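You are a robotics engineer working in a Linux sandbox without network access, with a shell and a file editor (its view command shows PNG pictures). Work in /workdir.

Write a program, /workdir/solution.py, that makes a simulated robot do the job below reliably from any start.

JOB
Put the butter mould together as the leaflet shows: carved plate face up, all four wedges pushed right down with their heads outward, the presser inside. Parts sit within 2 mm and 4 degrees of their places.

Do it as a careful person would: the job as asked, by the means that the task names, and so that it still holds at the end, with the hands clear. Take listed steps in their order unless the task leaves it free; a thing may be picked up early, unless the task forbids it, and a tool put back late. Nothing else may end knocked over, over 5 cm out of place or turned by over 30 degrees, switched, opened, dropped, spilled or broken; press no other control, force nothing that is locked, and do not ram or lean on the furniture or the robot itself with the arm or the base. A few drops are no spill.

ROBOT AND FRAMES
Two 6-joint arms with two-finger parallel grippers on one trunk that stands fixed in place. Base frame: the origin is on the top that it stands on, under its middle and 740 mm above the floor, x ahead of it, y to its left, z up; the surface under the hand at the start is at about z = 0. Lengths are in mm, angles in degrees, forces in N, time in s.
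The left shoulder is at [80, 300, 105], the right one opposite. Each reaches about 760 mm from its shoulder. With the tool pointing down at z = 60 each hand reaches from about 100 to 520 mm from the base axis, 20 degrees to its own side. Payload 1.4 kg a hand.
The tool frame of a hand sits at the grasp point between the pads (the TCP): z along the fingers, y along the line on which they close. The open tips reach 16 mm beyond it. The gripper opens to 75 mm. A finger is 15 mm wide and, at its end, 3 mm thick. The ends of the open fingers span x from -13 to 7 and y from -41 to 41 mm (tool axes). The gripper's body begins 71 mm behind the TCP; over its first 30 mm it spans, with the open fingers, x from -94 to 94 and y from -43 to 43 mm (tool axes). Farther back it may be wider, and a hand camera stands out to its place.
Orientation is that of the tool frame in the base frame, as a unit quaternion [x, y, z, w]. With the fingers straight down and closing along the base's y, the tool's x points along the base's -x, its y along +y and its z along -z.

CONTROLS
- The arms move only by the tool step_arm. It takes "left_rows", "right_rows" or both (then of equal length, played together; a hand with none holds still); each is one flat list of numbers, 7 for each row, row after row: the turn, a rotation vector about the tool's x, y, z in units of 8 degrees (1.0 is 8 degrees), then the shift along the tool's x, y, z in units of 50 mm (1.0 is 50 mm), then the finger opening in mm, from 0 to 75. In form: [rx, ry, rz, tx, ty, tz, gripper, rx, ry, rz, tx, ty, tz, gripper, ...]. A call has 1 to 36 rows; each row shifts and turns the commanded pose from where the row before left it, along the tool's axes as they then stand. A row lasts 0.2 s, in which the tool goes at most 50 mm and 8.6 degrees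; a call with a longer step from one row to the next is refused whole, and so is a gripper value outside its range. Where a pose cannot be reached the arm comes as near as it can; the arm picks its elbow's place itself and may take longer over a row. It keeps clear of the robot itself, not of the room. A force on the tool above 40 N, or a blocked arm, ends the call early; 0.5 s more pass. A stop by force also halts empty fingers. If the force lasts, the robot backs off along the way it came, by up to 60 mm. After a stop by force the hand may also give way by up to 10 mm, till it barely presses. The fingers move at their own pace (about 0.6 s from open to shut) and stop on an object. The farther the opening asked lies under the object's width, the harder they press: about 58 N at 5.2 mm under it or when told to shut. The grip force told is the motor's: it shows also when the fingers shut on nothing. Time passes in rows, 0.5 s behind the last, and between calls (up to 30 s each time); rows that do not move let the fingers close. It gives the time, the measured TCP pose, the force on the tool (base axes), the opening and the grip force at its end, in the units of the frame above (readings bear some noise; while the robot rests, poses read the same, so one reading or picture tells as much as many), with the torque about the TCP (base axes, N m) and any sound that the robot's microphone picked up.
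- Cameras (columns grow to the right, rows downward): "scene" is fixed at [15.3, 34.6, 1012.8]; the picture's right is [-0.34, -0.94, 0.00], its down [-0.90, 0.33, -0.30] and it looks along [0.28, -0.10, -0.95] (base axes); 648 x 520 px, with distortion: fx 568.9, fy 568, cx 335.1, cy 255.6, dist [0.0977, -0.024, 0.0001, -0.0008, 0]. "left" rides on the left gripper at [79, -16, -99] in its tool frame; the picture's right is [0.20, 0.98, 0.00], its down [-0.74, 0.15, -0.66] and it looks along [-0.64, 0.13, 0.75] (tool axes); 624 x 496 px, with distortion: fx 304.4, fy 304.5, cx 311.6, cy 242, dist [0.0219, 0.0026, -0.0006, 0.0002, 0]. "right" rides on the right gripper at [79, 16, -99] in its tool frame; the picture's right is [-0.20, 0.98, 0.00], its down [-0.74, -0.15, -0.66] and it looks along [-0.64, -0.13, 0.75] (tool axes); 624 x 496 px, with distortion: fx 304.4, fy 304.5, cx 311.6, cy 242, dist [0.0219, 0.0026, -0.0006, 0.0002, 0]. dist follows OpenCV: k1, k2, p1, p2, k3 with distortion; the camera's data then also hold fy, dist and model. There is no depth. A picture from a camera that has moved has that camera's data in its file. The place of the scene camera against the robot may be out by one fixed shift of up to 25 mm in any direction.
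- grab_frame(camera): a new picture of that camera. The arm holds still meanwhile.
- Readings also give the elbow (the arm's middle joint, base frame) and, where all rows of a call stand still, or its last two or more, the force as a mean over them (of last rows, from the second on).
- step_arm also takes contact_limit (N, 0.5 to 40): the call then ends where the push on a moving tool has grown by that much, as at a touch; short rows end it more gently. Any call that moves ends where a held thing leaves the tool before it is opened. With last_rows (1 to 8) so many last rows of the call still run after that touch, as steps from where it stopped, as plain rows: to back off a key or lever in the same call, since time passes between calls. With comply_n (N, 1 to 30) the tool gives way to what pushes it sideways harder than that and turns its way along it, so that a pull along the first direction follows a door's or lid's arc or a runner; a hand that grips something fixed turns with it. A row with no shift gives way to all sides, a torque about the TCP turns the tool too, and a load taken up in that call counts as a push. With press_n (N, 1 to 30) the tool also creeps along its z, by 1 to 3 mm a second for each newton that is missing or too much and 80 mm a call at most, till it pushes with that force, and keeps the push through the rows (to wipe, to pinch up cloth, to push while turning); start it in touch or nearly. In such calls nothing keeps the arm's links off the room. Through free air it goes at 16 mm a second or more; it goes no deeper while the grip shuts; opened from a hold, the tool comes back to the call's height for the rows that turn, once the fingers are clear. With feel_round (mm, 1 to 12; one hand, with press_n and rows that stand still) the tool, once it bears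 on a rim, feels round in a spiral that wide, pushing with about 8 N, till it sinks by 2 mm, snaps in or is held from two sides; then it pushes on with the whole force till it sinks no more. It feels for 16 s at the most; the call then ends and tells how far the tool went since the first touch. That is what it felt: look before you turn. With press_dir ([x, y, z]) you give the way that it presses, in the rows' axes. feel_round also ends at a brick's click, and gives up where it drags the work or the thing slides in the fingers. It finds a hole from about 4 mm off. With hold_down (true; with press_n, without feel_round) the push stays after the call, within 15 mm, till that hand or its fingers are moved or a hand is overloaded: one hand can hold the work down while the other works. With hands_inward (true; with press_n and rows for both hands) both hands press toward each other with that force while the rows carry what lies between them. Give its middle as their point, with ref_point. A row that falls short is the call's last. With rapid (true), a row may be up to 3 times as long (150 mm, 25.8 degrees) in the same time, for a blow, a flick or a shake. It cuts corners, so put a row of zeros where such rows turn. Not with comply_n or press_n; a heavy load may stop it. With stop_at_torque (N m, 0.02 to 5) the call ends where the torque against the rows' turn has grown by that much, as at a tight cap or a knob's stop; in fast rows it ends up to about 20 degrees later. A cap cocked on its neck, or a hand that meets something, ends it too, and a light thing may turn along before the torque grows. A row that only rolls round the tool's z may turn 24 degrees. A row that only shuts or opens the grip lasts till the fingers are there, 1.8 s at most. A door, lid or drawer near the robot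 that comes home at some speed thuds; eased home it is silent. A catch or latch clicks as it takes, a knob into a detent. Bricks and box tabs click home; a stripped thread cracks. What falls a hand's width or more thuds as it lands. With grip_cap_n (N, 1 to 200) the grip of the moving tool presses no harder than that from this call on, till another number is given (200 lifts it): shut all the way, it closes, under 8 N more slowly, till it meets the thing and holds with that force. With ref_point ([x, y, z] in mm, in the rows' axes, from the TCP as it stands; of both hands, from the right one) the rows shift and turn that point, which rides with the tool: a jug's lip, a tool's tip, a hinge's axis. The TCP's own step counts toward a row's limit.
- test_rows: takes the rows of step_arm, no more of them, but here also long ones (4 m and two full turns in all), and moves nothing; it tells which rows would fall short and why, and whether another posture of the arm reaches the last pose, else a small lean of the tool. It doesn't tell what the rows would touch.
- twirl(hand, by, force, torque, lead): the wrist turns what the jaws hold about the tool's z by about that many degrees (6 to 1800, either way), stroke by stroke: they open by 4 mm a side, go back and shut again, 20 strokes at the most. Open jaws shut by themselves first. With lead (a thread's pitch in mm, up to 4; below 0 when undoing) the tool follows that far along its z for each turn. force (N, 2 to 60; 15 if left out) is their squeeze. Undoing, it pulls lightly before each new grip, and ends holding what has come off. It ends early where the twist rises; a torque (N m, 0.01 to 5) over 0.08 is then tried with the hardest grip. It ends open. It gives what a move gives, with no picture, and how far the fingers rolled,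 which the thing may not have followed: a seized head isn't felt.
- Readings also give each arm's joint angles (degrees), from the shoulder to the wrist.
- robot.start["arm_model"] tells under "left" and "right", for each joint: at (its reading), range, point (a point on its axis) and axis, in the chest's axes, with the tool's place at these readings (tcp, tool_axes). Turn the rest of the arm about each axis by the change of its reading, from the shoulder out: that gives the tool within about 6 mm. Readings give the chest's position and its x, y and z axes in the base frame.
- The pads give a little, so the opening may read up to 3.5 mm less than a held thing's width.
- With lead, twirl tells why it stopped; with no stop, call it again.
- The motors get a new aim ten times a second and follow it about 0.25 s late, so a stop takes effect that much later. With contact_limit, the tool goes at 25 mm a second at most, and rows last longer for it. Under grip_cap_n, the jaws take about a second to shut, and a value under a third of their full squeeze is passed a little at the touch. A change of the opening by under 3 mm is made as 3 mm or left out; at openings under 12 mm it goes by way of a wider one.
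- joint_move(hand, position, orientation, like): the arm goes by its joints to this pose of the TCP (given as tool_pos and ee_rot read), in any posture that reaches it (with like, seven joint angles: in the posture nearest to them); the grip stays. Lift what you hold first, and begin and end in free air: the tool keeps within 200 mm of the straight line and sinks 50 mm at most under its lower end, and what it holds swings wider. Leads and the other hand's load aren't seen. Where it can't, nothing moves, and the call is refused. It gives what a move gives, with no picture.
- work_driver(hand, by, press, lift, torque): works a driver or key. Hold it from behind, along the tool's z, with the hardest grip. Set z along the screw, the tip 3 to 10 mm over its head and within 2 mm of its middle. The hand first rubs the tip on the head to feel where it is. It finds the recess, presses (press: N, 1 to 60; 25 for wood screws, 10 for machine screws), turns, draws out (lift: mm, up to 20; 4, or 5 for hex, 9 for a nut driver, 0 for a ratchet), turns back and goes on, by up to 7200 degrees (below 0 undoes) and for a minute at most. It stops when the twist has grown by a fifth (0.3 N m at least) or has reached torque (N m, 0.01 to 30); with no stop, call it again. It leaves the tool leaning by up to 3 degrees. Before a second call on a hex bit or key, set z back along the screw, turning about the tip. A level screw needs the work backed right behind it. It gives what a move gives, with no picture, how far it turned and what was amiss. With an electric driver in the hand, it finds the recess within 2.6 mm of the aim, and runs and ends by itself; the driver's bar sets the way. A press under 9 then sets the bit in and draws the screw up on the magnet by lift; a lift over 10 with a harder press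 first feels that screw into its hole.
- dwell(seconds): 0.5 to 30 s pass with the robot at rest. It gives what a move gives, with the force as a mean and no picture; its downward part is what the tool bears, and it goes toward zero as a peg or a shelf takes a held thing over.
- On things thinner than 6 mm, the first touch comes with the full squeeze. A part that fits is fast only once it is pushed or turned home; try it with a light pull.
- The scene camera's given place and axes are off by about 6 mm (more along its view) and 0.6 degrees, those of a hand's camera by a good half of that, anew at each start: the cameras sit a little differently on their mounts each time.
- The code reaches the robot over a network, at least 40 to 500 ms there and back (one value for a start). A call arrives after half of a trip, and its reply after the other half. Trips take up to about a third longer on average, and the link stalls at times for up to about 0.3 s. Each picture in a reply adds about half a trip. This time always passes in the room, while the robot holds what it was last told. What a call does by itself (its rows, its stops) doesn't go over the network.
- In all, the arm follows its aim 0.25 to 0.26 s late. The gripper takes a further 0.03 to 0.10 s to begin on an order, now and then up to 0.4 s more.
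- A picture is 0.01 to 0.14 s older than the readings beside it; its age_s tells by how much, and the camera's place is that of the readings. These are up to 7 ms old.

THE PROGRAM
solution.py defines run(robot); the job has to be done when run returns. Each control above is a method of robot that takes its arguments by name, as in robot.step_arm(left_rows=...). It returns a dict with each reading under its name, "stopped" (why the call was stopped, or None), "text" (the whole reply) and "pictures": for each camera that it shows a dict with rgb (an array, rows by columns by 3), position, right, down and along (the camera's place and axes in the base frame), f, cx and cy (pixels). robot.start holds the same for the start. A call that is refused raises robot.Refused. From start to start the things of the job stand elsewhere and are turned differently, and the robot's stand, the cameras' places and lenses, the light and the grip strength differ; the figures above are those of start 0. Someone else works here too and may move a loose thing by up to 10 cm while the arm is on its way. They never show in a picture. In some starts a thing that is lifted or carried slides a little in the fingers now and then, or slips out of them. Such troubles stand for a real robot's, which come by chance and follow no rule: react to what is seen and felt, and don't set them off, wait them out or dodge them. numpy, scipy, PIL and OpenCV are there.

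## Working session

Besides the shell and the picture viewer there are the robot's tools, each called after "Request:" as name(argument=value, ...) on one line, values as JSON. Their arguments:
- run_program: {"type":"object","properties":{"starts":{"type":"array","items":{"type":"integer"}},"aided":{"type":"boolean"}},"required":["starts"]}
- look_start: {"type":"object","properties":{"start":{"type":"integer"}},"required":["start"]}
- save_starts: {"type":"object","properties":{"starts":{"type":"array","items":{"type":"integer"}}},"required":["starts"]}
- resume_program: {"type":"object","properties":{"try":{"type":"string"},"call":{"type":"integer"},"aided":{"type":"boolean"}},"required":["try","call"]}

Start 0 reads:
t: 0.0
left_tool_pos: [397.5, 296.2, 123.9]
left_ee_rot: [0.001, 1.0, -0.003, -0.006]
left_wrist_force: [0.5, 0.1, -0.2]
left_torque: [-0.03, 0.01, 0.0]
left_finger_gap: 74.9
left_grasp_force: 0.2
left_joint angles: [0.4, 25.4, 0.0, 73.9, 81.4, 89.7, 0.4]
left_elbow: [192.9, 298.9, 343.9]
right_tool_pos: [396.3, -296.6, 122.0]
right_ee_rot: [-0.002, 1.0, 0.003, -0.013]
right_wrist_force: [-1.2, -0.3, -0.9]
right_torque: [0.01, 0.02, -0.01]
right_finger_gap: 74.9
right_grasp_force: 0.1
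right_joint angles: [0.4, 25.9, 0.0, 73.7, 82.0, 89.7, 0.2]
right_elbow: [195.0, -299.1, 343.0]
chest position: [-0.2, 0.1, 105.1]
chest axes: [[1.0, 0.0, 0.0], [0.0, 1.0, 0.0], [0.0, 0.0, 1.0]]
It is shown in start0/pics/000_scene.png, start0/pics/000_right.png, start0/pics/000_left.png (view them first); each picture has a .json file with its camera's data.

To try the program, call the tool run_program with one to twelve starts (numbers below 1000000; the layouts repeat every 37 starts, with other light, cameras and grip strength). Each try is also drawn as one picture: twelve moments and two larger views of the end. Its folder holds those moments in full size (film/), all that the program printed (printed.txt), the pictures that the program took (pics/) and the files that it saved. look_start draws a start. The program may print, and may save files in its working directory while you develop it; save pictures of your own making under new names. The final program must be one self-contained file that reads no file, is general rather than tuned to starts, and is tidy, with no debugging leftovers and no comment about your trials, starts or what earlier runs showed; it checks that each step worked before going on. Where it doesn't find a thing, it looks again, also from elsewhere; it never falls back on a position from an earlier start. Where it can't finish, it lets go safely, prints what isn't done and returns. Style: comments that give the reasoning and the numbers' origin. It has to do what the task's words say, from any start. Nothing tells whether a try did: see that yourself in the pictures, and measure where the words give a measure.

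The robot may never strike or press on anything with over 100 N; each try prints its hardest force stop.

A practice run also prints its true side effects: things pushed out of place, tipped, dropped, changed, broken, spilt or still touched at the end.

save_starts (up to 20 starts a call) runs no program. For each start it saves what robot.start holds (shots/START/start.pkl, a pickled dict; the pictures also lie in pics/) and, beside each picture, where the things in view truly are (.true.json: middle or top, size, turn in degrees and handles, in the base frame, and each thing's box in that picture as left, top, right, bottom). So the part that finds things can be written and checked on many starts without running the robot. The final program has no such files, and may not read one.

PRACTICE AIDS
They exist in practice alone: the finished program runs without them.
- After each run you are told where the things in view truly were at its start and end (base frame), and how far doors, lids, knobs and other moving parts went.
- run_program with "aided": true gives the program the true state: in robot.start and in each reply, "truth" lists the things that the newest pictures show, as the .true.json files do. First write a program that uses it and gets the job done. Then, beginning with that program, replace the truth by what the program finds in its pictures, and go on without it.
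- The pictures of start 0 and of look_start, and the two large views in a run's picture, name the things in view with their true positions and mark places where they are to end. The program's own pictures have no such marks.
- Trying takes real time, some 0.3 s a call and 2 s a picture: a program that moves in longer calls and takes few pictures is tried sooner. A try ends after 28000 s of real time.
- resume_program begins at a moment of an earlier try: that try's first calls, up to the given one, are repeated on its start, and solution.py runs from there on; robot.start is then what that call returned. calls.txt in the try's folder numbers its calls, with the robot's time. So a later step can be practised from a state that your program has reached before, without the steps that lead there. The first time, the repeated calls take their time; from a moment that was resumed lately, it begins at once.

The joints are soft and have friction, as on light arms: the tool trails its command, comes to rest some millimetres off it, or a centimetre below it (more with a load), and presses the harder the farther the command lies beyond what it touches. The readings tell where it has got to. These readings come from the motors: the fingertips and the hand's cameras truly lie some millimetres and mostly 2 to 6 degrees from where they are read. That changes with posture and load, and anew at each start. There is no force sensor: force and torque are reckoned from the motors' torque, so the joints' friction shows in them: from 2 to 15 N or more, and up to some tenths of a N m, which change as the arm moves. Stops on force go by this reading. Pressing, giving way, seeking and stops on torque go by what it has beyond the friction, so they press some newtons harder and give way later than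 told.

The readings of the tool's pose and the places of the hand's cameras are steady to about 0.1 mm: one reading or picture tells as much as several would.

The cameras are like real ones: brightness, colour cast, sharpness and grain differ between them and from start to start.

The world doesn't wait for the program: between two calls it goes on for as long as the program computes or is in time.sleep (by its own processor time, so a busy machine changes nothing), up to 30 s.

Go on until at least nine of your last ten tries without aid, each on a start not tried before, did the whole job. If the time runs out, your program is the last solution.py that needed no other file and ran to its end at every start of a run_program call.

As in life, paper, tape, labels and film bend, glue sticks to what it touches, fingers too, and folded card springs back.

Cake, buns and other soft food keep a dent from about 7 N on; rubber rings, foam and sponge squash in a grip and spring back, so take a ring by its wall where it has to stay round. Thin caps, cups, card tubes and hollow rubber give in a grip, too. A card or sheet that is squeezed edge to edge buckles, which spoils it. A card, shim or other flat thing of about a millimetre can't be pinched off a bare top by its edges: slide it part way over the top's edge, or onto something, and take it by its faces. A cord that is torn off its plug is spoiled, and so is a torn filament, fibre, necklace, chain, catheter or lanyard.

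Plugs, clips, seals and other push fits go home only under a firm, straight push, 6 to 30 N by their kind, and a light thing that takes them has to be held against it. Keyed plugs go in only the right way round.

```bash
cd /workdir; ls -laR . | head -50; cat start0/pics/*.json; nproc; free -g
```

```text
.:
total 16
drwxr-xr-x  4 agent agent 4096 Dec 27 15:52 .
drwxr-xr-x 22 root  root  4096 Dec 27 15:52 ..
drwxr-xr-x  2 agent agent 4096 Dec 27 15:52 pics
drwxr-xr-x  3 agent agent 4096 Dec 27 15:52 start0

./pics:
total 8
drwxr-xr-x 2 agent agent 4096 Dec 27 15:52 .
drwxr-xr-x 4 agent agent 4096 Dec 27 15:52 ..

./start0:
total 12
drwxr-xr-x 3 agent agent 4096 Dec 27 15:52 .
drwxr-xr-x 4 agent agent 4096 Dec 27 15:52 ..
drwxr-xr-x 2 agent agent 4096 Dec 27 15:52 pics

./start0/pics:
total 1316
drwxr-xr-x 2 agent agent   4096 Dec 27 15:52 .
drwxr-xr-x 3 agent agent   4096 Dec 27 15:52 ..
-rw-r--r-- 1 agent agent    274 Jan  1  1970 000_left.json
-rw-r--r-- 1 agent agent 447595 Jan  1  1970 000_left.png
-rw-r--r-- 1 agent agent    275 Jan  1  1970 000_right.json
-rw-r--r-- 1 agent agent 339257 Jan  1  1970 000_right.png
-rw-r--r-- 1 agent agent    273 Jan  1  1970 000_scene.json
-rw-r--r-- 1 agent agent 534232 Jan  1  1970 000_scene.png
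{"position": [319.9, 280.9, 223.1], "right": [-0.2017, 0.9795, -0.0024], "down": [0.7473, 0.1555, 0.6461], "along": [0.6332, 0.1285, -0.7632], "f": 304.4, "cx": 311.6, "cy": 242.0, "fy": 304.5, "dist": [0.0219, 0.0026, -0.0006, 0.0002, 0], "model": "radial", "age_s": 0.035}{"position": [320.6, -281.4, 223.7], "right": [0.1995, 0.9799, -0.0012], "down": [0.757, -0.1532, 0.6353], "along": [0.6223, -0.1276, -0.7723], "f": 304.4, "cx": 311.6, "cy": 242.0, "fy": 304.5, "dist": [0.0219, 0.0026, -0.0006, 0.0002, 0], "model": "radial", "age_s": 0.025}{"position": [15.3, 34.6, 1012.8], "right": [-0.3423, -0.9396, 0.0], "down": [-0.8956, 0.3263, -0.3024], "along": [0.2842, -0.1035, -0.9532], "f": 568.9, "cx": 335.1, "cy": 255.6, "fy": 568.0, "dist": [0.0977, -0.024, 0.0001, -0.0008, 0], "model": "radial", "age_s": 0.061}2
               total        used        free      shared  buff/cache   available
Mem:               3           0           3           0           0           3
Swap:              0           0           0
```

View /workdir/start0/pics/000_scene.png

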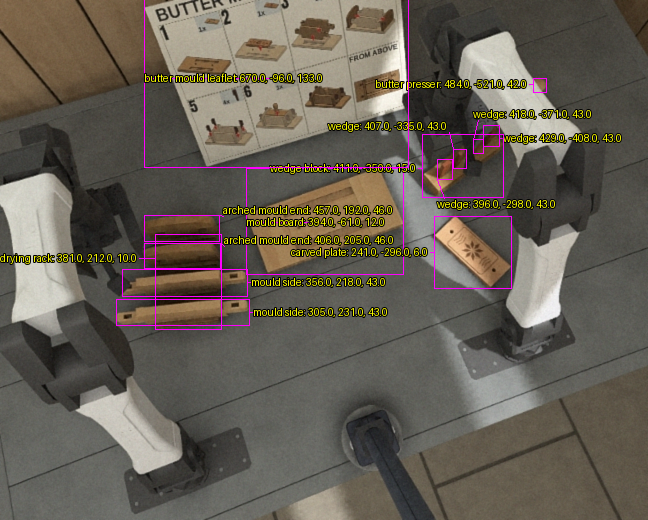

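View /workdir/start0/pics/000_right.png

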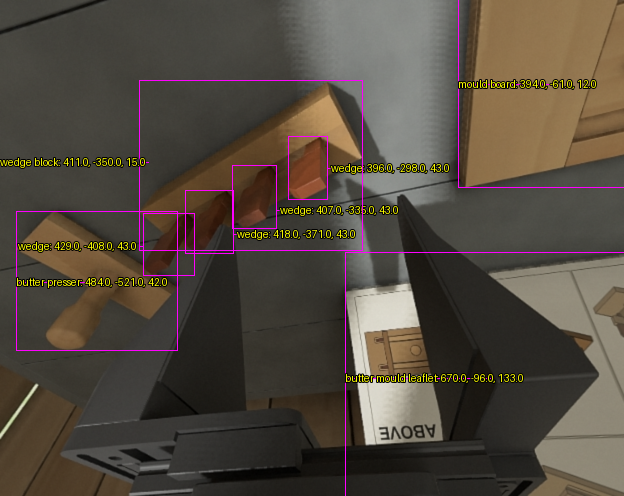

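View /workdir/start0/pics/000_left.png

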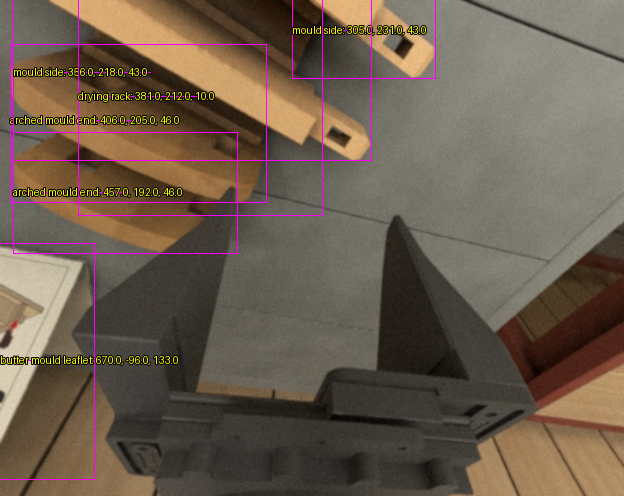

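Request:
save_starts(starts=[0,1,2,3,4,5,6,7,8,9,10,11,12,13,14,15,16,17,18,19])

```text
shots/0: start.pkl, pics/000_scene.true.json, pics/000_right.true.json, pics/000_left.true.json
shots/1: start.pkl, pics/000_scene.true.json, pics/000_right.true.json, pics/000_left.true.json
shots/2: start.pkl, pics/000_scene.true.json, pics/000_right.true.json, pics/000_left.true.json
shots/3: start.pkl, pics/000_scene.true.json, pics/000_right.true.json, pics/000_left.true.json
shots/4: start.pkl, pics/000_scene.true.json, pics/000_right.true.json, pics/000_left.true.json
shots/5: start.pkl, pics/000_scene.true.json, pics/000_right.true.json, pics/000_left.true.json
shots/6: start.pkl, pics/000_scene.true.json, pics/000_right.true.json, pics/000_left.true.json
shots/7: start.pkl, pics/000_scene.true.json, pics/000_right.true.json, pics/000_left.true.json
shots/8: start.pkl, pics/000_scene.true.json, pics/000_right.true.json, pics/000_left.true.json
shots/9: start.pkl, pics/000_scene.true.json, pics/000_right.true.json, pics/000_left.true.json
shots/10: start.pkl, pics/000_scene.true.json, pics/000_right.true.json, pics/000_left.true.json
shots/11: start.pkl, pics/000_scene.true.json, pics/000_right.true.json, pics/000_left.true.json
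shots/12: start.pkl, pics/000_scene.true.json, pics/000_right.true.json, pics/000_left.true.json
shots/13: start.pkl, pics/000_scene.true.json, pics/000_right.true.json, pics/000_left.true.json
shots/14: start.pkl, pics/000_scene.true.json, pics/000_right.true.json, pics/000_left.true.json
shots/15: start.pkl, pics/000_scene.true.json, pics/000_right.true.json, pics/000_left.true.json
shots/16: start.pkl, pics/000_scene.true.json, pics/000_right.true.json, pics/000_left.true.json
shots/17: start.pkl, pics/000_scene.true.json, pics/000_right.true.json, pics/000_left.true.json
shots/18: start.pkl, pics/000_scene.true.json, pics/000_right.true.json, pics/000_left.true.json
shots/19: start.pkl, pics/000_scene.true.json, pics/000_right.true.json, pics/000_left.true.json
```

Request:
look_start(start=1)

```text
t: 0.0
left_tool_pos: [396.0, 296.3, 133.0]
left_ee_rot: [0.001, 1.0, -0.003, -0.01]
left_wrist_force: [-0.3, 0.2, -0.3]
left_torque: [0.02, 0.0, -0.02]
left_finger_gap: 75.0
left_grasp_force: 0.1
left_joint angles: [0.4, 25.6, 0.0, 71.5, 84.0, 89.7, 0.4]
left_elbow: [194.0, 299.1, 342.8]
right_tool_pos: [379.6, -408.0, 136.4]
right_ee_rot: [-0.002, 1.0, 0.002, 0.008]
right_wrist_force: [-0.5, -0.1, 0.4]
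right_torque: [0.0, 0.01, -0.02]
right_finger_gap: 75.0
right_grasp_force: 0.1
right_joint angles: [-16.7, 23.6, 0.0, 73.2, 82.4, 89.6, -16.9]
right_elbow: [179.9, -335.9, 346.9]
chest position: [0.1, -0.0, 104.9]
chest axes: [[1.0, 0.0, 0.0], [0.0, 1.0, 0.0], [0.0, 0.0, 1.0]]
pictures: runs/002_start1/pics/000_scene.png, runs/002_start1/pics/000_right.png, runs/002_start1/pics/000_left.png
```

```bash
cd /workdir; ls -R shots/0; cat shots/0/pics/000_scene.true.json; echo; python3 -c "
import pickle
d=pickle.load(open('shots/0/start.pkl','rb'))
for k,v in d.items():
    if k=='pictures':
        for c,p in v.items(): print(c,{a:(b if a!='rgb' else b.shape) for a,b in p.items()})
    else: print(k,repr(v))
"; python3 -c "import cv2,scipy,numpy,sys;print(cv2.__version__,scipy.__version__,numpy.__version__,sys.version)"; pip list 2>/dev/null
```

```text
shots/0:
pics
start.pkl

shots/0/pics:
000_left.json
000_left.png
000_left.true.json
000_right.json
000_right.png
000_right.true.json
000_scene.json
000_scene.png
000_scene.true.json
{"time_s": 0.0, "things": [{"name": "mould board", "centre": [394.0, -61.0, 12.0], "size": [270.0, 124.0, 24.0], "yaw": -89.0, "tilt": 0, "foot_top_z": [0.0, 24.0], "box": [246, 168, 403, 274]}, {"name": "carved plate", "centre": [241.0, -296.0, 6.0], "size": [138.0, 56.0, 11.0], "yaw": -157.0, "tilt": 0, "foot_top_z": [0.0, 11.0], "box": [434, 216, 511, 288]}, {"name": "mould side", "centre": [305.0, 231.0, 43.0], "size": [220.0, 15.0, 70.0], "yaw": -104.0, "tilt": 0, "foot_top_z": [8.0, 78.0], "box": [116, 299, 249, 325]}, {"name": "arched mould end", "centre": [406.0, 205.0, 46.0], "size": [14.0, 120.0, 76.0], "yaw": -14.0, "tilt": 0, "foot_top_z": [8.0, 84.0], "box": [144, 243, 220, 268]}, {"name": "wedge", "centre": [396.0, -298.0, 43.0],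 "size": [20.0, 7.0, 74.0], "yaw": -73.0, "tilt": 1, "foot_top_z": [6.0, 80.0], "box": [437, 159, 452, 179]}, {"name": "wedge", "centre": [407.0, -335.0, 43.0], "size": [20.0, 7.0, 74.0], "yaw": -73.0, "tilt": 1, "foot_top_z": [6.0, 80.0], "box": [453, 149, 466, 168]}, {"name": "mould side", "centre": [356.0, 218.0, 43.0], "size": [220.0, 15.0, 70.0], "yaw": -104.0, "tilt": 0, "foot_top_z": [8.0, 78.0], "box": [122, 269, 247, 296]}, {"name": "arched mould end", "centre": [457.0, 192.0, 46.0], "size": [14.0, 120.0, 76.0], "yaw": -14.0, "tilt": 0, "foot_top_z": [8.0, 84.0], "box": [144, 215, 219, 241]}, {"name": "wedge", "centre": [418.0, -371.0, 43.0], "size": [20.0, 7.0, 74.0], "yaw": -73.0, "tilt": 1, "foot_top_z": [6.0, 80.0], "box": [473, 139, 483, 153]}, {"name": "wedge", "centre": [429.0, -408.0, 43.0], "size": [20.0, 7.0, 74.0], "yaw": -73.0, "tilt": 1, "foot_top_z": [6.0, 80.0], "box": [483, 125, 499, 146]}, {"name": "butter presser", "centre": [484.0, -521.0, 42.0], "size": [138.0, 56.0, 84.0], "yaw": -156.0, "tilt": 0, "foot_top_z": [0.0, 84.0], "box": [533, 78, 546, 92]}, {"name": "wedge block", "centre": [411.0, -350.0, 15.0], "size": [160.0, 44.0, 30.0], "yaw": -73.0, "tilt": 0, "foot_top_z": [0.0, 30.0], "box": [422, 134, 503, 197]}, {"name": "drying rack", "centre": [381.0, 212.0, 10.0], "size": [190.0, 110.0, 20.0], "yaw": -14.0, "tilt": 0, "foot_top_z": [0.0, 20.0], "box": [155, 234, 221, 329]}, {"name": "butter mould leaflet", "centre": [670.0, -96.0, 133.0], "size": [420.0, 193.0, 265.0], "yaw": -92.0, "tilt": 0, "foot_top_z": [0.0, 265.0], "box": [144, -14, 408, 167]}]}
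stopped None
text 't: 0.0\nleft_tool_pos: [397.5, 296.2, 123.9]\nleft_ee_rot: [0.001, 1.0, -0.003, -0.006]\nleft_wrist_force: [0.5, 0.1, -0.2]\nleft_torque: [-0.03, 0.01, 0.0]\nleft_finger_gap: 74.9\nleft_grasp_force: 0.2\nleft_joint angles: [0.4, 25.4, 0.0, 73.9, 81.4, 89.7, 0.4]\nleft_elbow: [192.9, 298.9, 343.9]\nright_tool_pos: [396.3, -296.6, 122.0]\nright_ee_rot: [-0.002, 1.0, 0.003, -0.013]\nright_wrist_force: [-1.2, -0.3, -0.9]\nright_torque: [0.01, 0.02, -0.01]\nright_finger_gap: 74.9\nright_grasp_force: 0.1\nright_joint angles: [0.4, 25.9, 0.0, 73.7, 82.0, 89.7, 0.2]\nright_elbow: [195.0, -299.1, 343.0]\nchest position: [-0.2, 0.1, 105.1]\nchest axes: [[1.0, 0.0, 0.0], [0.0, 1.0, 0.0], [0.0, 0.0, 1.0]]'
t 0.0
left_tool_pos [397.5, 296.2, 123.9]
left_ee_rot [0.001, 1.0, -0.003, -0.006]
left_wrist_force [0.5, 0.1, -0.2]
left_torque [-0.03, 0.01, 0.0]
left_finger_gap 74.9
left_grasp_force 0.2
left_joint angles [0.4, 25.4, 0.0, 73.9, 81.4, 89.7, 0.4]
left_elbow [192.9, 298.9, 343.9]
right_tool_pos [396.3, -296.6, 122.0]
right_ee_rot [-0.002, 1.0, 0.003, -0.013]
right_wrist_force [-1.2, -0.3, -0.9]
right_torque [0.01, 0.02, -0.01]
right_finger_gap 74.9
right_grasp_force 0.1
right_joint angles [0.4, 25.9, 0.0, 73.7, 82.0, 89.7, 0.2]
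right_elbow [195.0, -299.1, 343.0]
chest position [-0.2, 0.1, 105.1]
chest axes [[1.0, 0.0, 0.0], [0.0, 1.0, 0.0], [0.0, 0.0, 1.0]]
scene {'position': array([  15.3,   34.6, 1012.8]), 'right': array([-0.3423, -0.9396,  0.    ]), 'down': array([-0.8956,  0.3263, -0.3024]), 'along': array([ 0.2842, -0.1035, -0.9532]), 'f': 568.9, 'cx': 335.1, 'cy': 255.6, 'fy': 568.0, 'dist': array([ 0.0977, -0.024 ,  0.0001, -0.0008,  0.    ]), 'model': 'radial', 'age_s': 0.061, 'rgb': (520, 648, 3)}
right {'position': array([ 320.6, -281.4,  223.7]), 'right': array([ 0.1995,  0.9799, -0.0012]), 'down': array([ 0.757 , -0.1532,  0.6353]), 'along': array([ 0.6223, -0.1276, -0.7723]), 'f': 304.4, 'cx': 311.6, 'cy': 242.0, 'fy': 304.5, 'dist': array([ 0.0219,  0.0026, -0.0006,  0.0002,  0.    ]), 'model': 'radial', 'age_s': 0.025, 'rgb': (496, 624, 3)}
left {'position': array([319.9, 280.9, 223.1]), 'right': array([-0.2017,  0.9795, -0.0024]), 'down': array([0.7473, 0.1555, 0.6461]), 'along': array([ 0.6332,  0.1285, -0.7632]), 'f': 304.4, 'cx': 311.6, 'cy': 242.0, 'fy': 304.5, 'dist': array([ 0.0219,  0.0026, -0.0006,  0.0002,  0.    ]), 'model': 'radial', 'age_s': 0.035, 'rgb': (496, 624, 3)}
arm_model {'left': {'at': [0.44, 25.36, 0.0, 73.9, 81.44, 89.71, 0.36], 'range': [[-148.0, 173.0], [-88.0, 118.0], [0.0, 0.0], [2.0, 175.0], [-88.0, 88.0], [2.0, 178.0], [-118.0, 118.0]], 'point': [[60.0, 300.0, -40.9], [80.0, 299.8, 0.0], [80.0, 299.8, 0.0], [193.0, 299.0, 238.6], [444.5, 297.0, 258.4], [483.1, 296.8, 183.9], [443.2, 296.9, 149.1]], 'axis': [[0.0, 0.0, -1.0], [0.0077, 1.0, 0.0], [0.0, 0.0, 0.0], [0.0077, 1.0, 0.0], [0.0077, 1.0, 0.0], [0.9999, -0.0077, -0.0123], [0.0123, 0.005, 0.9999]], 'slides': [False, False, False, False, False, False, False], 'tcp': [397.6, 296.3, 18.7], 'tool_axes':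 [[-0.9999, 0.0015, 0.0123], [0.0014, 1.0, -0.0051], [-0.0123, -0.005, -0.9999]]}, 'right': {'at': [0.4, 25.89, 0.0, 73.68, 81.97, 89.73, 0.22], 'range': [[-148.0, 173.0], [-88.0, 118.0], [0.0, 0.0], [2.0, 175.0], [-88.0, 88.0], [2.0, 178.0], [-118.0, 118.0]], 'point': [[60.0, -300.0, -40.9], [80.0, -299.8, 0.0], [80.0, -299.8, 0.0], [195.3, -299.0, 237.5], [446.8, -297.3, 256.0], [484.3, -297.0, 181.0], [443.9, -297.1, 146.7]], 'axis': [[0.0, 0.0, 1.0], [-0.007, 1.0, 0.0], [0.0, 0.0, 0.0], [-0.007, 1.0, 0.0], [-0.007, 1.0, 0.0], [-0.9996, -0.007, 0.0268], [-0.0268, 0.0046, -0.9996]], 'slides': [False, False, False, False, False, False, False], 'tcp': [396.4, -296.7, 17.0], 'tool_axes': [[-0.9996, -0.0032, 0.0268], [-0.0031, 1.0, 0.0047], [-0.0268, 0.0046, -0.9996]]}}
4.12.0 1.16.1 2.3.5 3.13.15 (main, Aug  5 2026, 12:25:43) [GCC 15.3.0]
```

View /workdir/runs/002_start1/pics/000_scene.png

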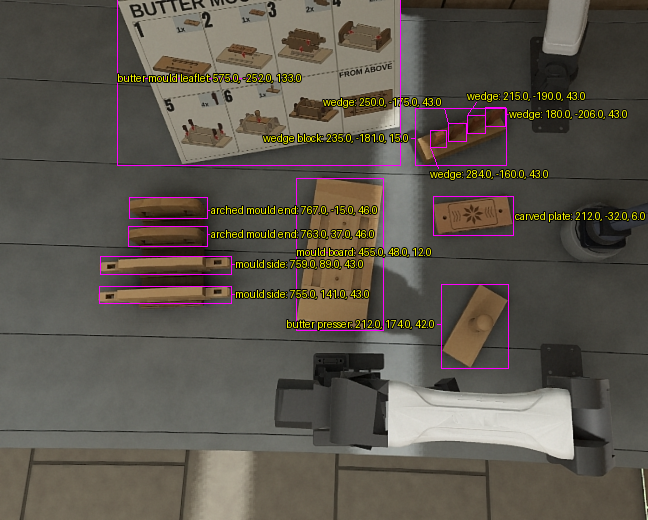

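Request:
save_starts(starts=[20,21,22,23,24,25,26,27,28,29,30,31,32,33,34,35,36,37,38,39])

```text
shots/20: start.pkl, pics/000_scene.true.json, pics/000_right.true.json, pics/000_left.true.json
shots/21: start.pkl, pics/000_scene.true.json, pics/000_right.true.json, pics/000_left.true.json
shots/22: start.pkl, pics/000_scene.true.json, pics/000_right.true.json, pics/000_left.true.json
shots/23: start.pkl, pics/000_scene.true.json, pics/000_right.true.json, pics/000_left.true.json
shots/24: start.pkl, pics/000_scene.true.json, pics/000_right.true.json, pics/000_left.true.json
shots/25: start.pkl, pics/000_scene.true.json, pics/000_right.true.json, pics/000_left.true.json
shots/26: start.pkl, pics/000_scene.true.json, pics/000_right.true.json, pics/000_left.true.json
shots/27: start.pkl, pics/000_scene.true.json, pics/000_right.true.json, pics/000_left.true.json
shots/28: start.pkl, pics/000_scene.true.json, pics/000_right.true.json, pics/000_left.true.json
shots/29: start.pkl, pics/000_scene.true.json, pics/000_right.true.json, pics/000_left.true.json
shots/30: start.pkl, pics/000_scene.true.json, pics/000_right.true.json, pics/000_left.true.json
shots/31: start.pkl, pics/000_scene.true.json, pics/000_right.true.json, pics/000_left.true.json
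shots/32: start.pkl, pics/000_scene.true.json, pics/000_right.true.json, pics/000_left.true.json
shots/33: start.pkl, pics/000_scene.true.json, pics/000_right.true.json, pics/000_left.true.json
shots/34: start.pkl, pics/000_scene.true.json, pics/000_right.true.json, pics/000_left.true.json
shots/35: start.pkl, pics/000_scene.true.json, pics/000_right.true.json, pics/000_left.true.json
shots/36: start.pkl, pics/000_scene.true.json, pics/000_right.true.json, pics/000_left.true.json
shots/37: start.pkl, pics/000_scene.true.json, pics/000_right.true.json, pics/000_left.true.json
shots/38: start.pkl, pics/000_scene.true.json, pics/000_right.true.json, pics/000_left.true.json
shots/39: start.pkl, pics/000_scene.true.json, pics/000_right.true.json, pics/000_left.true.json
```

```bash
cd /workdir; cat > /tmp/tab.py <<'E'
import json,pickle,glob,numpy as np
for s in range(40):
    th={}
    try: d=pickle.load(open(f'shots/{s}/start.pkl','rb'))
    except: continue
    for c in ['scene','left','right']:
        for t in json.load(open(f'shots/{s}/pics/000_{c}.true.json'))['things']:
            th[(t['name'],tuple(t['centre']))]=t
    sc=d['scene']
    print(s,'cam',sc['position'],sc['along'],sc['f'],sc['rgb'].shape,'L',d['left_tool_pos'],'R',d['right_tool_pos'], d['arm_model']['left']['point'][0])
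    print('    ','; '.join(f"{t['name'].split()[-1]} {t['centre'][0]:.0f},{t['centre'][1]:.0f} y{t['yaw']:.0f}" for t in th.values() if t['name'] not in('wedge','mould side','arched mould end')), '| n=',len(th))
E
python3 /tmp/tab.py
```

```text
Traceback (most recent call last):
  File "/tmp/tab.py", line 9, in <module>
    sc=d['scene']
       ~^^^^^^^^^
KeyError: 'scene'
```

```bash
cd /workdir; sed -i "s/sc=d\['scene'\]/sc=d['pictures']['scene']/" /tmp/tab.py; python3 /tmp/tab.py
```

```text
0 cam [  15.3   34.6 1012.8] [ 0.2842 -0.1035 -0.9532] 568.9 (520, 648, 3) L [397.5, 296.2, 123.9] R [396.3, -296.6, 122.0] [60.0, 300.0, -40.9]
     board 394,-61 y-89; plate 241,-296 y-157; presser 484,-521 y-156; block 411,-350 y-73; rack 381,212 y-14; leaflet 670,-96 y-92 | n= 14
1 cam [ 469.9  256.7 1012.5] [ 0.0074 -0.2031 -0.9791] 545.9 (520, 648, 3) L [396.0, 296.3, 133.0] R [379.6, -408.0, 136.4] [60.0, 300.0, -40.9]
     board 455,48 y84; plate 212,-32 y-171; presser 212,174 y-120; leaflet 575,-252 y-167; block 235,-181 y-156 | n= 13
2 cam [  25.8    3.1 1086.6] [ 0.2366  0.1528 -0.9595] 545.6 (520, 648, 3) L [235.8, 607.0, 107.5] R [397.8, -295.9, 128.8] [60.0, 300.0, -40.9]
     board 294,173 y78; plate 320,-100 y-93; presser 255,-327 y-121; rack 248,460 y-9; block 440,-110 y-82 | n= 13
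3 cam [   2.2 -137.8 1019.6] [ 0.2777  0.3072 -0.9102] 508.8 (520, 648, 3) L [204.7, 520.2, 116.4] R [395.8, -296.9, 122.2] [60.0, 300.0, -40.9]
     board 302,185 y29; plate 238,-60 y55; presser 393,-288 y93; rack 280,477 y11; block 537,-122 y-108 | n= 13
4 cam [-309.6 1080.2 1164.8] [ 0.3871 -0.6568 -0.6472] 694.3 (520, 648, 3) L [392.0, 296.4, 117.8] R [397.1, -297.0, 122.0] [60.0, 300.0, -40.9]
     board 309,-60 y-29; plate 362,-331 y-110; presser 332,-494 y171; rack 367,258 y-3; block 470,-325 y-76; leaflet 643,-90 y-91 | n= 14
5 cam [  74.1  -61.3 1107.4] [ 0.1281  0.2969 -0.9463] 464.7 (520, 648, 3) L [398.3, 296.4, 112.3] R [397.5, -296.5, 122.1] [60.0, 300.0, -40.9]
     board 247,363 y-98; plate 389,123 y-123; presser 327,-60 y31; leaflet 610,429 y-83; block 525,100 y-65; rack 240,665 y-11 | n= 14
6 cam [ 2.660e+01 -8.000e-01  9.848e+02] [ 0.3395 -0.0546 -0.939 ] 615.6 (520, 648, 3) L [396.1, 296.4, 117.3] R [222.0, -508.9, 121.7] [60.0, 300.0, -40.9]
     board 462,-60 y88; plate 224,-198 y-85; presser 194,-342 y-172; rack 436,219 y-18; block 459,-340 y-126; leaflet 679,0 y-92 | n= 14
7 cam [  26.1  -24.5 1071. ] [ 0.2461  0.2294 -0.9417] 518.1 (520, 648, 3) L [200.4, 524.6, 117.1] R [397.5, -296.6, 122.0] [60.0, 300.0, -40.9]
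     board 298,170 y-142; plate 292,-83 y62; presser 264,-331 y163; rack 317,487 y-17; block 459,-131 y-89; leaflet 627,93 y-97 | n= 14
8 cam [ -20.   291.9 1380.1] [ 0.2698 -0.1574 -0.95  ] 694.3 (520, 648, 3) L [396.4, 296.9, 125.3] R [395.4, -297.4, 126.8] [60.0, 300.0, -40.9]
     board 415,50 y-114; plate 215,-141 y-65; presser 325,-423 y-121; block 430,-223 y-71; rack 436,363 y-31; leaflet 668,-14 y-88 | n= 14
9 cam [  -9.8  -72.1 1009.5] [ 0.2891  0.253  -0.9233] 521.3 (520, 648, 3) L [207.6, 517.7, 119.2] R [396.4, -296.7, 122.2] [60.0, 300.0, -40.9]
     board 294,143 y26; plate 193,-85 y152; presser 307,-282 y155; rack 314,419 y0; block 437,-94 y-68 | n= 13
10 cam [ -28.1  -49.4 1065.4] [ 0.3288  0.2596 -0.908 ] 488.8 (520, 648, 3) L [206.7, 520.1, 116.4] R [398.3, -296.6, 121.8] [60.0, 300.0, -40.9]
     board 343,200 y-115; plate 292,-90 y-175; presser 512,-321 y-148; rack 271,477 y6; block 448,-138 y-80 | n= 13
11 cam [  -4.    75.6 1025.2] [ 0.2638  0.0087 -0.9645] 602.3 (520, 648, 3) L [222.4, 508.2, 116.6] R [398.1, -296.6, 121.9] [60.0, 300.0, -40.9]
     board 282,167 y-4; plate 225,-64 y-124; presser 252,-345 y-177; rack 297,395 y10; block 421,-154 y-88; leaflet 584,26 y-91 | n= 14
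12 cam [ 119.5  246.  1093.4] [ 0.1128 -0.0119 -0.9936] 505.9 (520, 648, 3) L [395.9, 296.5, 120.7] R [396.0, -296.5, 122.0] [60.0, 300.0, -40.9]
     board 369,207 y158; plate 335,-5 y-100; presser 326,-168 y-3; leaflet 678,257 y-91; rack 287,540 y-30; block 495,-23 y-88 | n= 14
13 cam [  50.4  406.  1056.7] [ 0.2581 -0.1663 -0.9517] 356.2 (520, 648, 3) L [214.1, 514.2, 123.1] R [393.5, -297.0, 125.6] [60.0, 300.0, -40.9]
     board 296,118 y-11; plate 352,-127 y-73; presser 352,-357 y-175; rack 231,435 y-18; block 522,-94 y-66 | n= 13
14 cam [ 113.7 -202.7 1049.5] [ 0.172   0.1852 -0.9675] 479.3 (520, 648, 3) L [398.4, 296.7, 116.5] R [231.4, -503.6, 121.3] [60.0, 300.0, -40.9]
     board 362,-19 y-22; plate 219,-227 y25; presser 352,-441 y-154; rack 310,289 y-28; block 517,-332 y-79; leaflet 663,30 y-88 | n= 14
15 cam [ 171.1 -483.9 1038.2] [ 0.1147  0.3184 -0.941 ] 405.0 (520, 648, 3) L [396.8, 296.6, 113.8] R [398.3, -296.9, 120.8] [60.0, 300.0, -40.9]
     board 337,-77 y-96; plate 299,-353 y159; presser 289,-562 y107; rack 402,237 y-18; block 479,-371 y-87; leaflet 651,-53 y-82 | n= 14
16 cam [-380.   408.2  636.9] [ 0.7462 -0.4004 -0.5319] 685.4 (520, 648, 3) L [399.1, 296.8, 116.1] R [397.0, -296.8, 122.1] [60.0, 300.0, -40.9]
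     board 251,-38 y-131; plate 174,-305 y-101; presser 340,-494 y-168; rack 367,267 y28; block 396,-350 y-81; leaflet 583,-75 y-81 | n= 14
17 cam [ -11.8  304.9 1068.5] [ 0.3327 -0.1396 -0.9326] 592.0 (520, 648, 3) L [208.1, 518.3, 116.1] R [397.7, -296.4, 122.0] [60.0, 300.0, -40.9]
     board 305,200 y-27; plate 299,-36 y-89; presser 304,-333 y115; block 445,-136 y-64; rack 398,489 y32; leaflet 634,75 y-86 | n= 14
18 cam [  54.     4.9 1036.7] [ 0.1768 -0.0658 -0.982 ] 502.4 (520, 648, 3) L [397.0, 296.4, 116.5] R [396.3, -296.7, 121.9] [60.0, 300.0, -40.9]
     board 254,-39 y20; plate 266,-297 y-121; presser 330,-498 y-81; block 449,-277 y-112; rack 329,220 y-23; leaflet 673,27 y-89 | n= 14
19 cam [  89.9   52.4 1073.8] [ 0.1484 -0.0629 -0.9869] 488.2 (520, 648, 3) L [397.8, 296.4, 121.5] R [396.6, -296.2, 122.0] [60.0, 300.0, -40.9]
     board 270,-61 y24; plate 244,-292 y100; presser 315,-540 y130; block 359,-292 y-75; rack 408,225 y-22; leaflet 587,-150 y-102 | n= 14
20 cam [   7.3  -73.2 1045.1] [ 0.2292  0.2428 -0.9426] 505.9 (520, 648, 3) L [203.0, 520.8, 117.2] R [396.6, -296.8, 122.2] [60.0, 300.0, -40.9]
     board 361,124 y-1; plate 258,-43 y-95; presser 257,-299 y52; rack 286,466 y-24; block 417,-111 y-91 | n= 13
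21 cam [ 157.   -87.  1069.5] [ 0.1617  0.0537 -0.9854] 514.0 (520, 648, 3) L [397.9, 296.4, 116.4] R [396.8, -296.5, 122.0] [60.0, 300.0, -40.9]
     board 290,-67 y-79; plate 288,-305 y-39; presser 376,-460 y-100; rack 331,265 y-33; block 481,-262 y-105; leaflet 677,-22 y-84 | n= 14
22 cam [  49.8 -498.9 1319.2] [ 0.1845  0.2991 -0.9362] 671.6 (520, 648, 3) L [396.9, 296.7, 127.9] R [398.8, -296.8, 127.7] [60.0, 300.0, -40.9]
     board 218,-11 y-20; plate 255,-300 y-108; presser 302,-465 y74; block 401,-264 y-94; rack 351,238 y2; leaflet 641,-162 y-75 | n= 14
23 cam [  19.1  -42.  1047.9] [ 0.2929 -0.0593 -0.9543] 579.9 (520, 648, 3) L [395.0, 296.5, 120.3] R [396.1, -296.7, 122.7] [60.0, 300.0, -40.9]
     board 307,-21 y-149; plate 358,-344 y-93; presser 154,-437 y-150; block 445,-263 y-87; rack 386,232 y-7; leaflet 689,-50 y-88 | n= 14
24 cam [  -7.9 -205.6 1043.9] [ 0.2918  0.1798 -0.9394] 589.9 (520, 648, 3) L [397.3, 296.4, 121.1] R [396.1, -296.5, 122.7] [60.0, 300.0, -40.9]
     board 310,-30 y34; plate 242,-280 y-119; presser 267,-467 y-18; block 428,-268 y-89; rack 421,281 y25; leaflet 627,-121 y-94 | n= 14
25 cam [  35.5 -355.4 1038.2] [ 0.2033  0.3066 -0.9299] 508.9 (520, 648, 3) L [396.0, 296.5, 117.3] R [230.2, -502.5, 122.1] [60.0, 300.0, -40.9]
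     board 360,-29 y-163; plate 305,-288 y-117; presser 371,-477 y55; rack 299,332 y33; leaflet 655,61 y-90; block 482,-284 y-58 | n= 14
26 cam [ -33.7   46.9 1006.2] [ 0.2738 -0.0897 -0.9576] 539.6 (520, 648, 3) L [396.1, 296.8, 110.0] R [400.1, -296.0, 132.0] [60.0, 300.0, -40.9]
     board 304,-23 y15; plate 332,-222 y-79; presser 312,-415 y-109; block 426,-225 y-98; rack 316,246 y-22; leaflet 603,-87 y-99 | n= 14
27 cam [ 161.4  -46.7 1060.1] [ 0.1443 -0.0346 -0.9889] 558.6 (520, 648, 3) L [397.3, 296.3, 117.3] R [225.4, -507.8, 121.7] [60.0, 300.0, -40.9]
     board 269,-55 y-156; plate 380,-288 y-159; presser 380,-471 y138; rack 394,257 y-3; block 511,-277 y-92; leaflet 676,-13 y-86 | n= 14
28 cam [  88.1 -183.8  990.4] [ 0.1569  0.3113 -0.9373] 646.0 (520, 648, 3) L [396.4, 296.4, 117.1] R [396.7, -296.5, 122.4] [60.0, 300.0, -40.9]
     board 379,124 y-164; plate 187,-74 y157; presser 325,-316 y-65; rack 320,354 y5; block 457,-86 y-116; leaflet 667,165 y-90 | n= 14
29 cam [-62.2  -6.7 619. ] [ 0.6538 -0.0444 -0.7554] 232.9 (520, 648, 3) L [397.2, 296.5, 120.8] R [396.3, -297.5, 121.8] [60.0, 300.0, -40.9]
     board 267,-24 y30; plate 339,-234 y-101; presser 433,-429 y142; rack 417,325 y-31; block 479,-203 y-99; leaflet 655,3 y-94 | n= 14
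30 cam [ 110.1    3.7 1061.3] [ 0.1867 -0.0756 -0.9795] 553.6 (520, 648, 3) L [398.3, 296.9, 124.4] R [397.3, -296.8, 121.8] [60.0, 300.0, -40.9]
     board 468,22 y-89; plate 210,-89 y42; presser 227,-395 y141; rack 430,295 y-14; block 428,-249 y-75; leaflet 690,-1 y-92 | n= 14
31 cam [ 137.6 -247.3  994.5] [ 0.1321  0.2975 -0.9455] 528.0 (520, 648, 3) L [397.5, 297.0, 119.7] R [398.0, -296.9, 122.1] [60.0, 300.0, -40.9]
     board 347,64 y-99; plate 270,-171 y-148; presser 372,-374 y-178; rack 272,333 y-21; block 474,-144 y-87; leaflet 652,-73 y-84 | n= 14
32 cam [-197.     4.  1353.1] [ 0.3321 -0.0653 -0.941 ] 694.3 (520, 648, 3) L [396.6, 296.4, 110.2] R [398.1, -296.2, 121.5] [60.0, 300.0, -40.9]
     board 351,-1 y0; plate 285,-233 y-71; presser 480,-485 y-42; block 413,-197 y-95; rack 257,213 y-16; leaflet 635,-72 y-82 | n= 14
33 cam [  24.9   76.3 1033.5] [ 0.2294 -0.1474 -0.9621] 550.5 (520, 648, 3) L [394.7, 296.8, 119.3] R [396.9, -296.9, 121.9] [60.0, 300.0, -40.9]
     board 290,-20 y-31; plate 187,-263 y-124; presser 279,-527 y-31; block 385,-309 y-79; rack 368,221 y-21; leaflet 581,-134 y-84 | n= 14
34 cam [-1203.2  1852.   1472.8] [ 0.5642 -0.6722 -0.4794] 694.3 (520, 648, 3) L [398.1, 296.4, 116.3] R [399.2, -296.6, 121.7] [60.0, 300.0, -40.9]
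     board 260,-23 y-3; plate 248,-265 y-100; presser 456,-387 y16; block 401,-247 y-124; rack 338,288 y20; leaflet 586,31 y-92 | n= 14
35 cam [ -31.8 -467.5 1335.8] [ 0.2147  0.2978 -0.9301] 694.3 (520, 648, 3) L [396.3, 296.9, 116.9] R [396.5, -296.9, 122.0] [60.0, 300.0, -40.9]
     board 388,-50 y93; plate 296,-329 y106; presser 427,-505 y35; block 442,-317 y-93; rack 309,223 y-11; leaflet 640,-26 y-85 | n= 14
36 cam [ -84.2  373.6 1322.4] [ 0.2484 -0.1991 -0.948 ] 670.2 (520, 648, 3) L [398.0, 296.6, 123.9] R [396.7, -296.6, 128.3] [60.0, 300.0, -40.9]
     board 259,147 y24; plate 264,-90 y50; presser 284,-310 y-24; rack 294,375 y-36; block 421,-114 y-77; leaflet 608,44 y-89 | n= 14
37 cam [  22.5   50.5 1012.3] [ 0.272  -0.1163 -0.9553] 547.6 (520, 648, 3) L [397.5, 296.2, 123.9] R [396.9, -296.7, 122.0] [60.0, 300.0, -40.9]
     board 394,-61 y-89; plate 241,-296 y-157; presser 484,-521 y-156; block 411,-350 y-73; rack 381,212 y-14; leaflet 670,-96 y-92 | n= 14
38 cam [ 28.5 281.8 853.1] [ 0.4692 -0.2384 -0.8503] 499.1 (520, 648, 3) L [395.5, 296.2, 132.8] R [379.6, -408.0, 136.7] [60.0, 300.0, -40.9]
     board 455,48 y84; plate 212,-32 y-171; presser 212,174 y-120; leaflet 575,-252 y-167; block 235,-181 y-156 | n= 13
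39 cam [  67.  -144.9 1067.2] [ 0.094   0.2238 -0.9701] 444.8 (520, 648, 3) L [236.0, 607.3, 107.5] R [397.7, -295.8, 128.8] [60.0, 300.0, -40.9]
     board 294,173 y78; plate 320,-100 y-93; presser 255,-327 y-121; rack 248,460 y-9; block 440,-110 y-82 | n= 13
```

```bash
cd /workdir; mkdir -p v; cat > /tmp/mont.py <<'E'
import pickle,numpy as np,cv2
for k in range(0,40,9):
    ims=[]
    for s in range(k,k+9):
        if s>=40: ims.append(np.zeros((520,648,3),np.uint8)); continue
        d=pickle.load(open(f'shots/{s}/start.pkl','rb'))
        im=d['pictures']['scene']['rgb'][:,:,::-1].copy()
        cv2.putText(im,str(s),(5,30),0,1,(0,255,255),2)
        ims.append(im)
    cv2.imwrite(f'v/m{k}.jpg',np.vstack([np.hstack(ims[i:i+3]) for i in (0,3,6)]),[1,90])
E
python3 /tmp/mont.py
```

```text
(no output)
```

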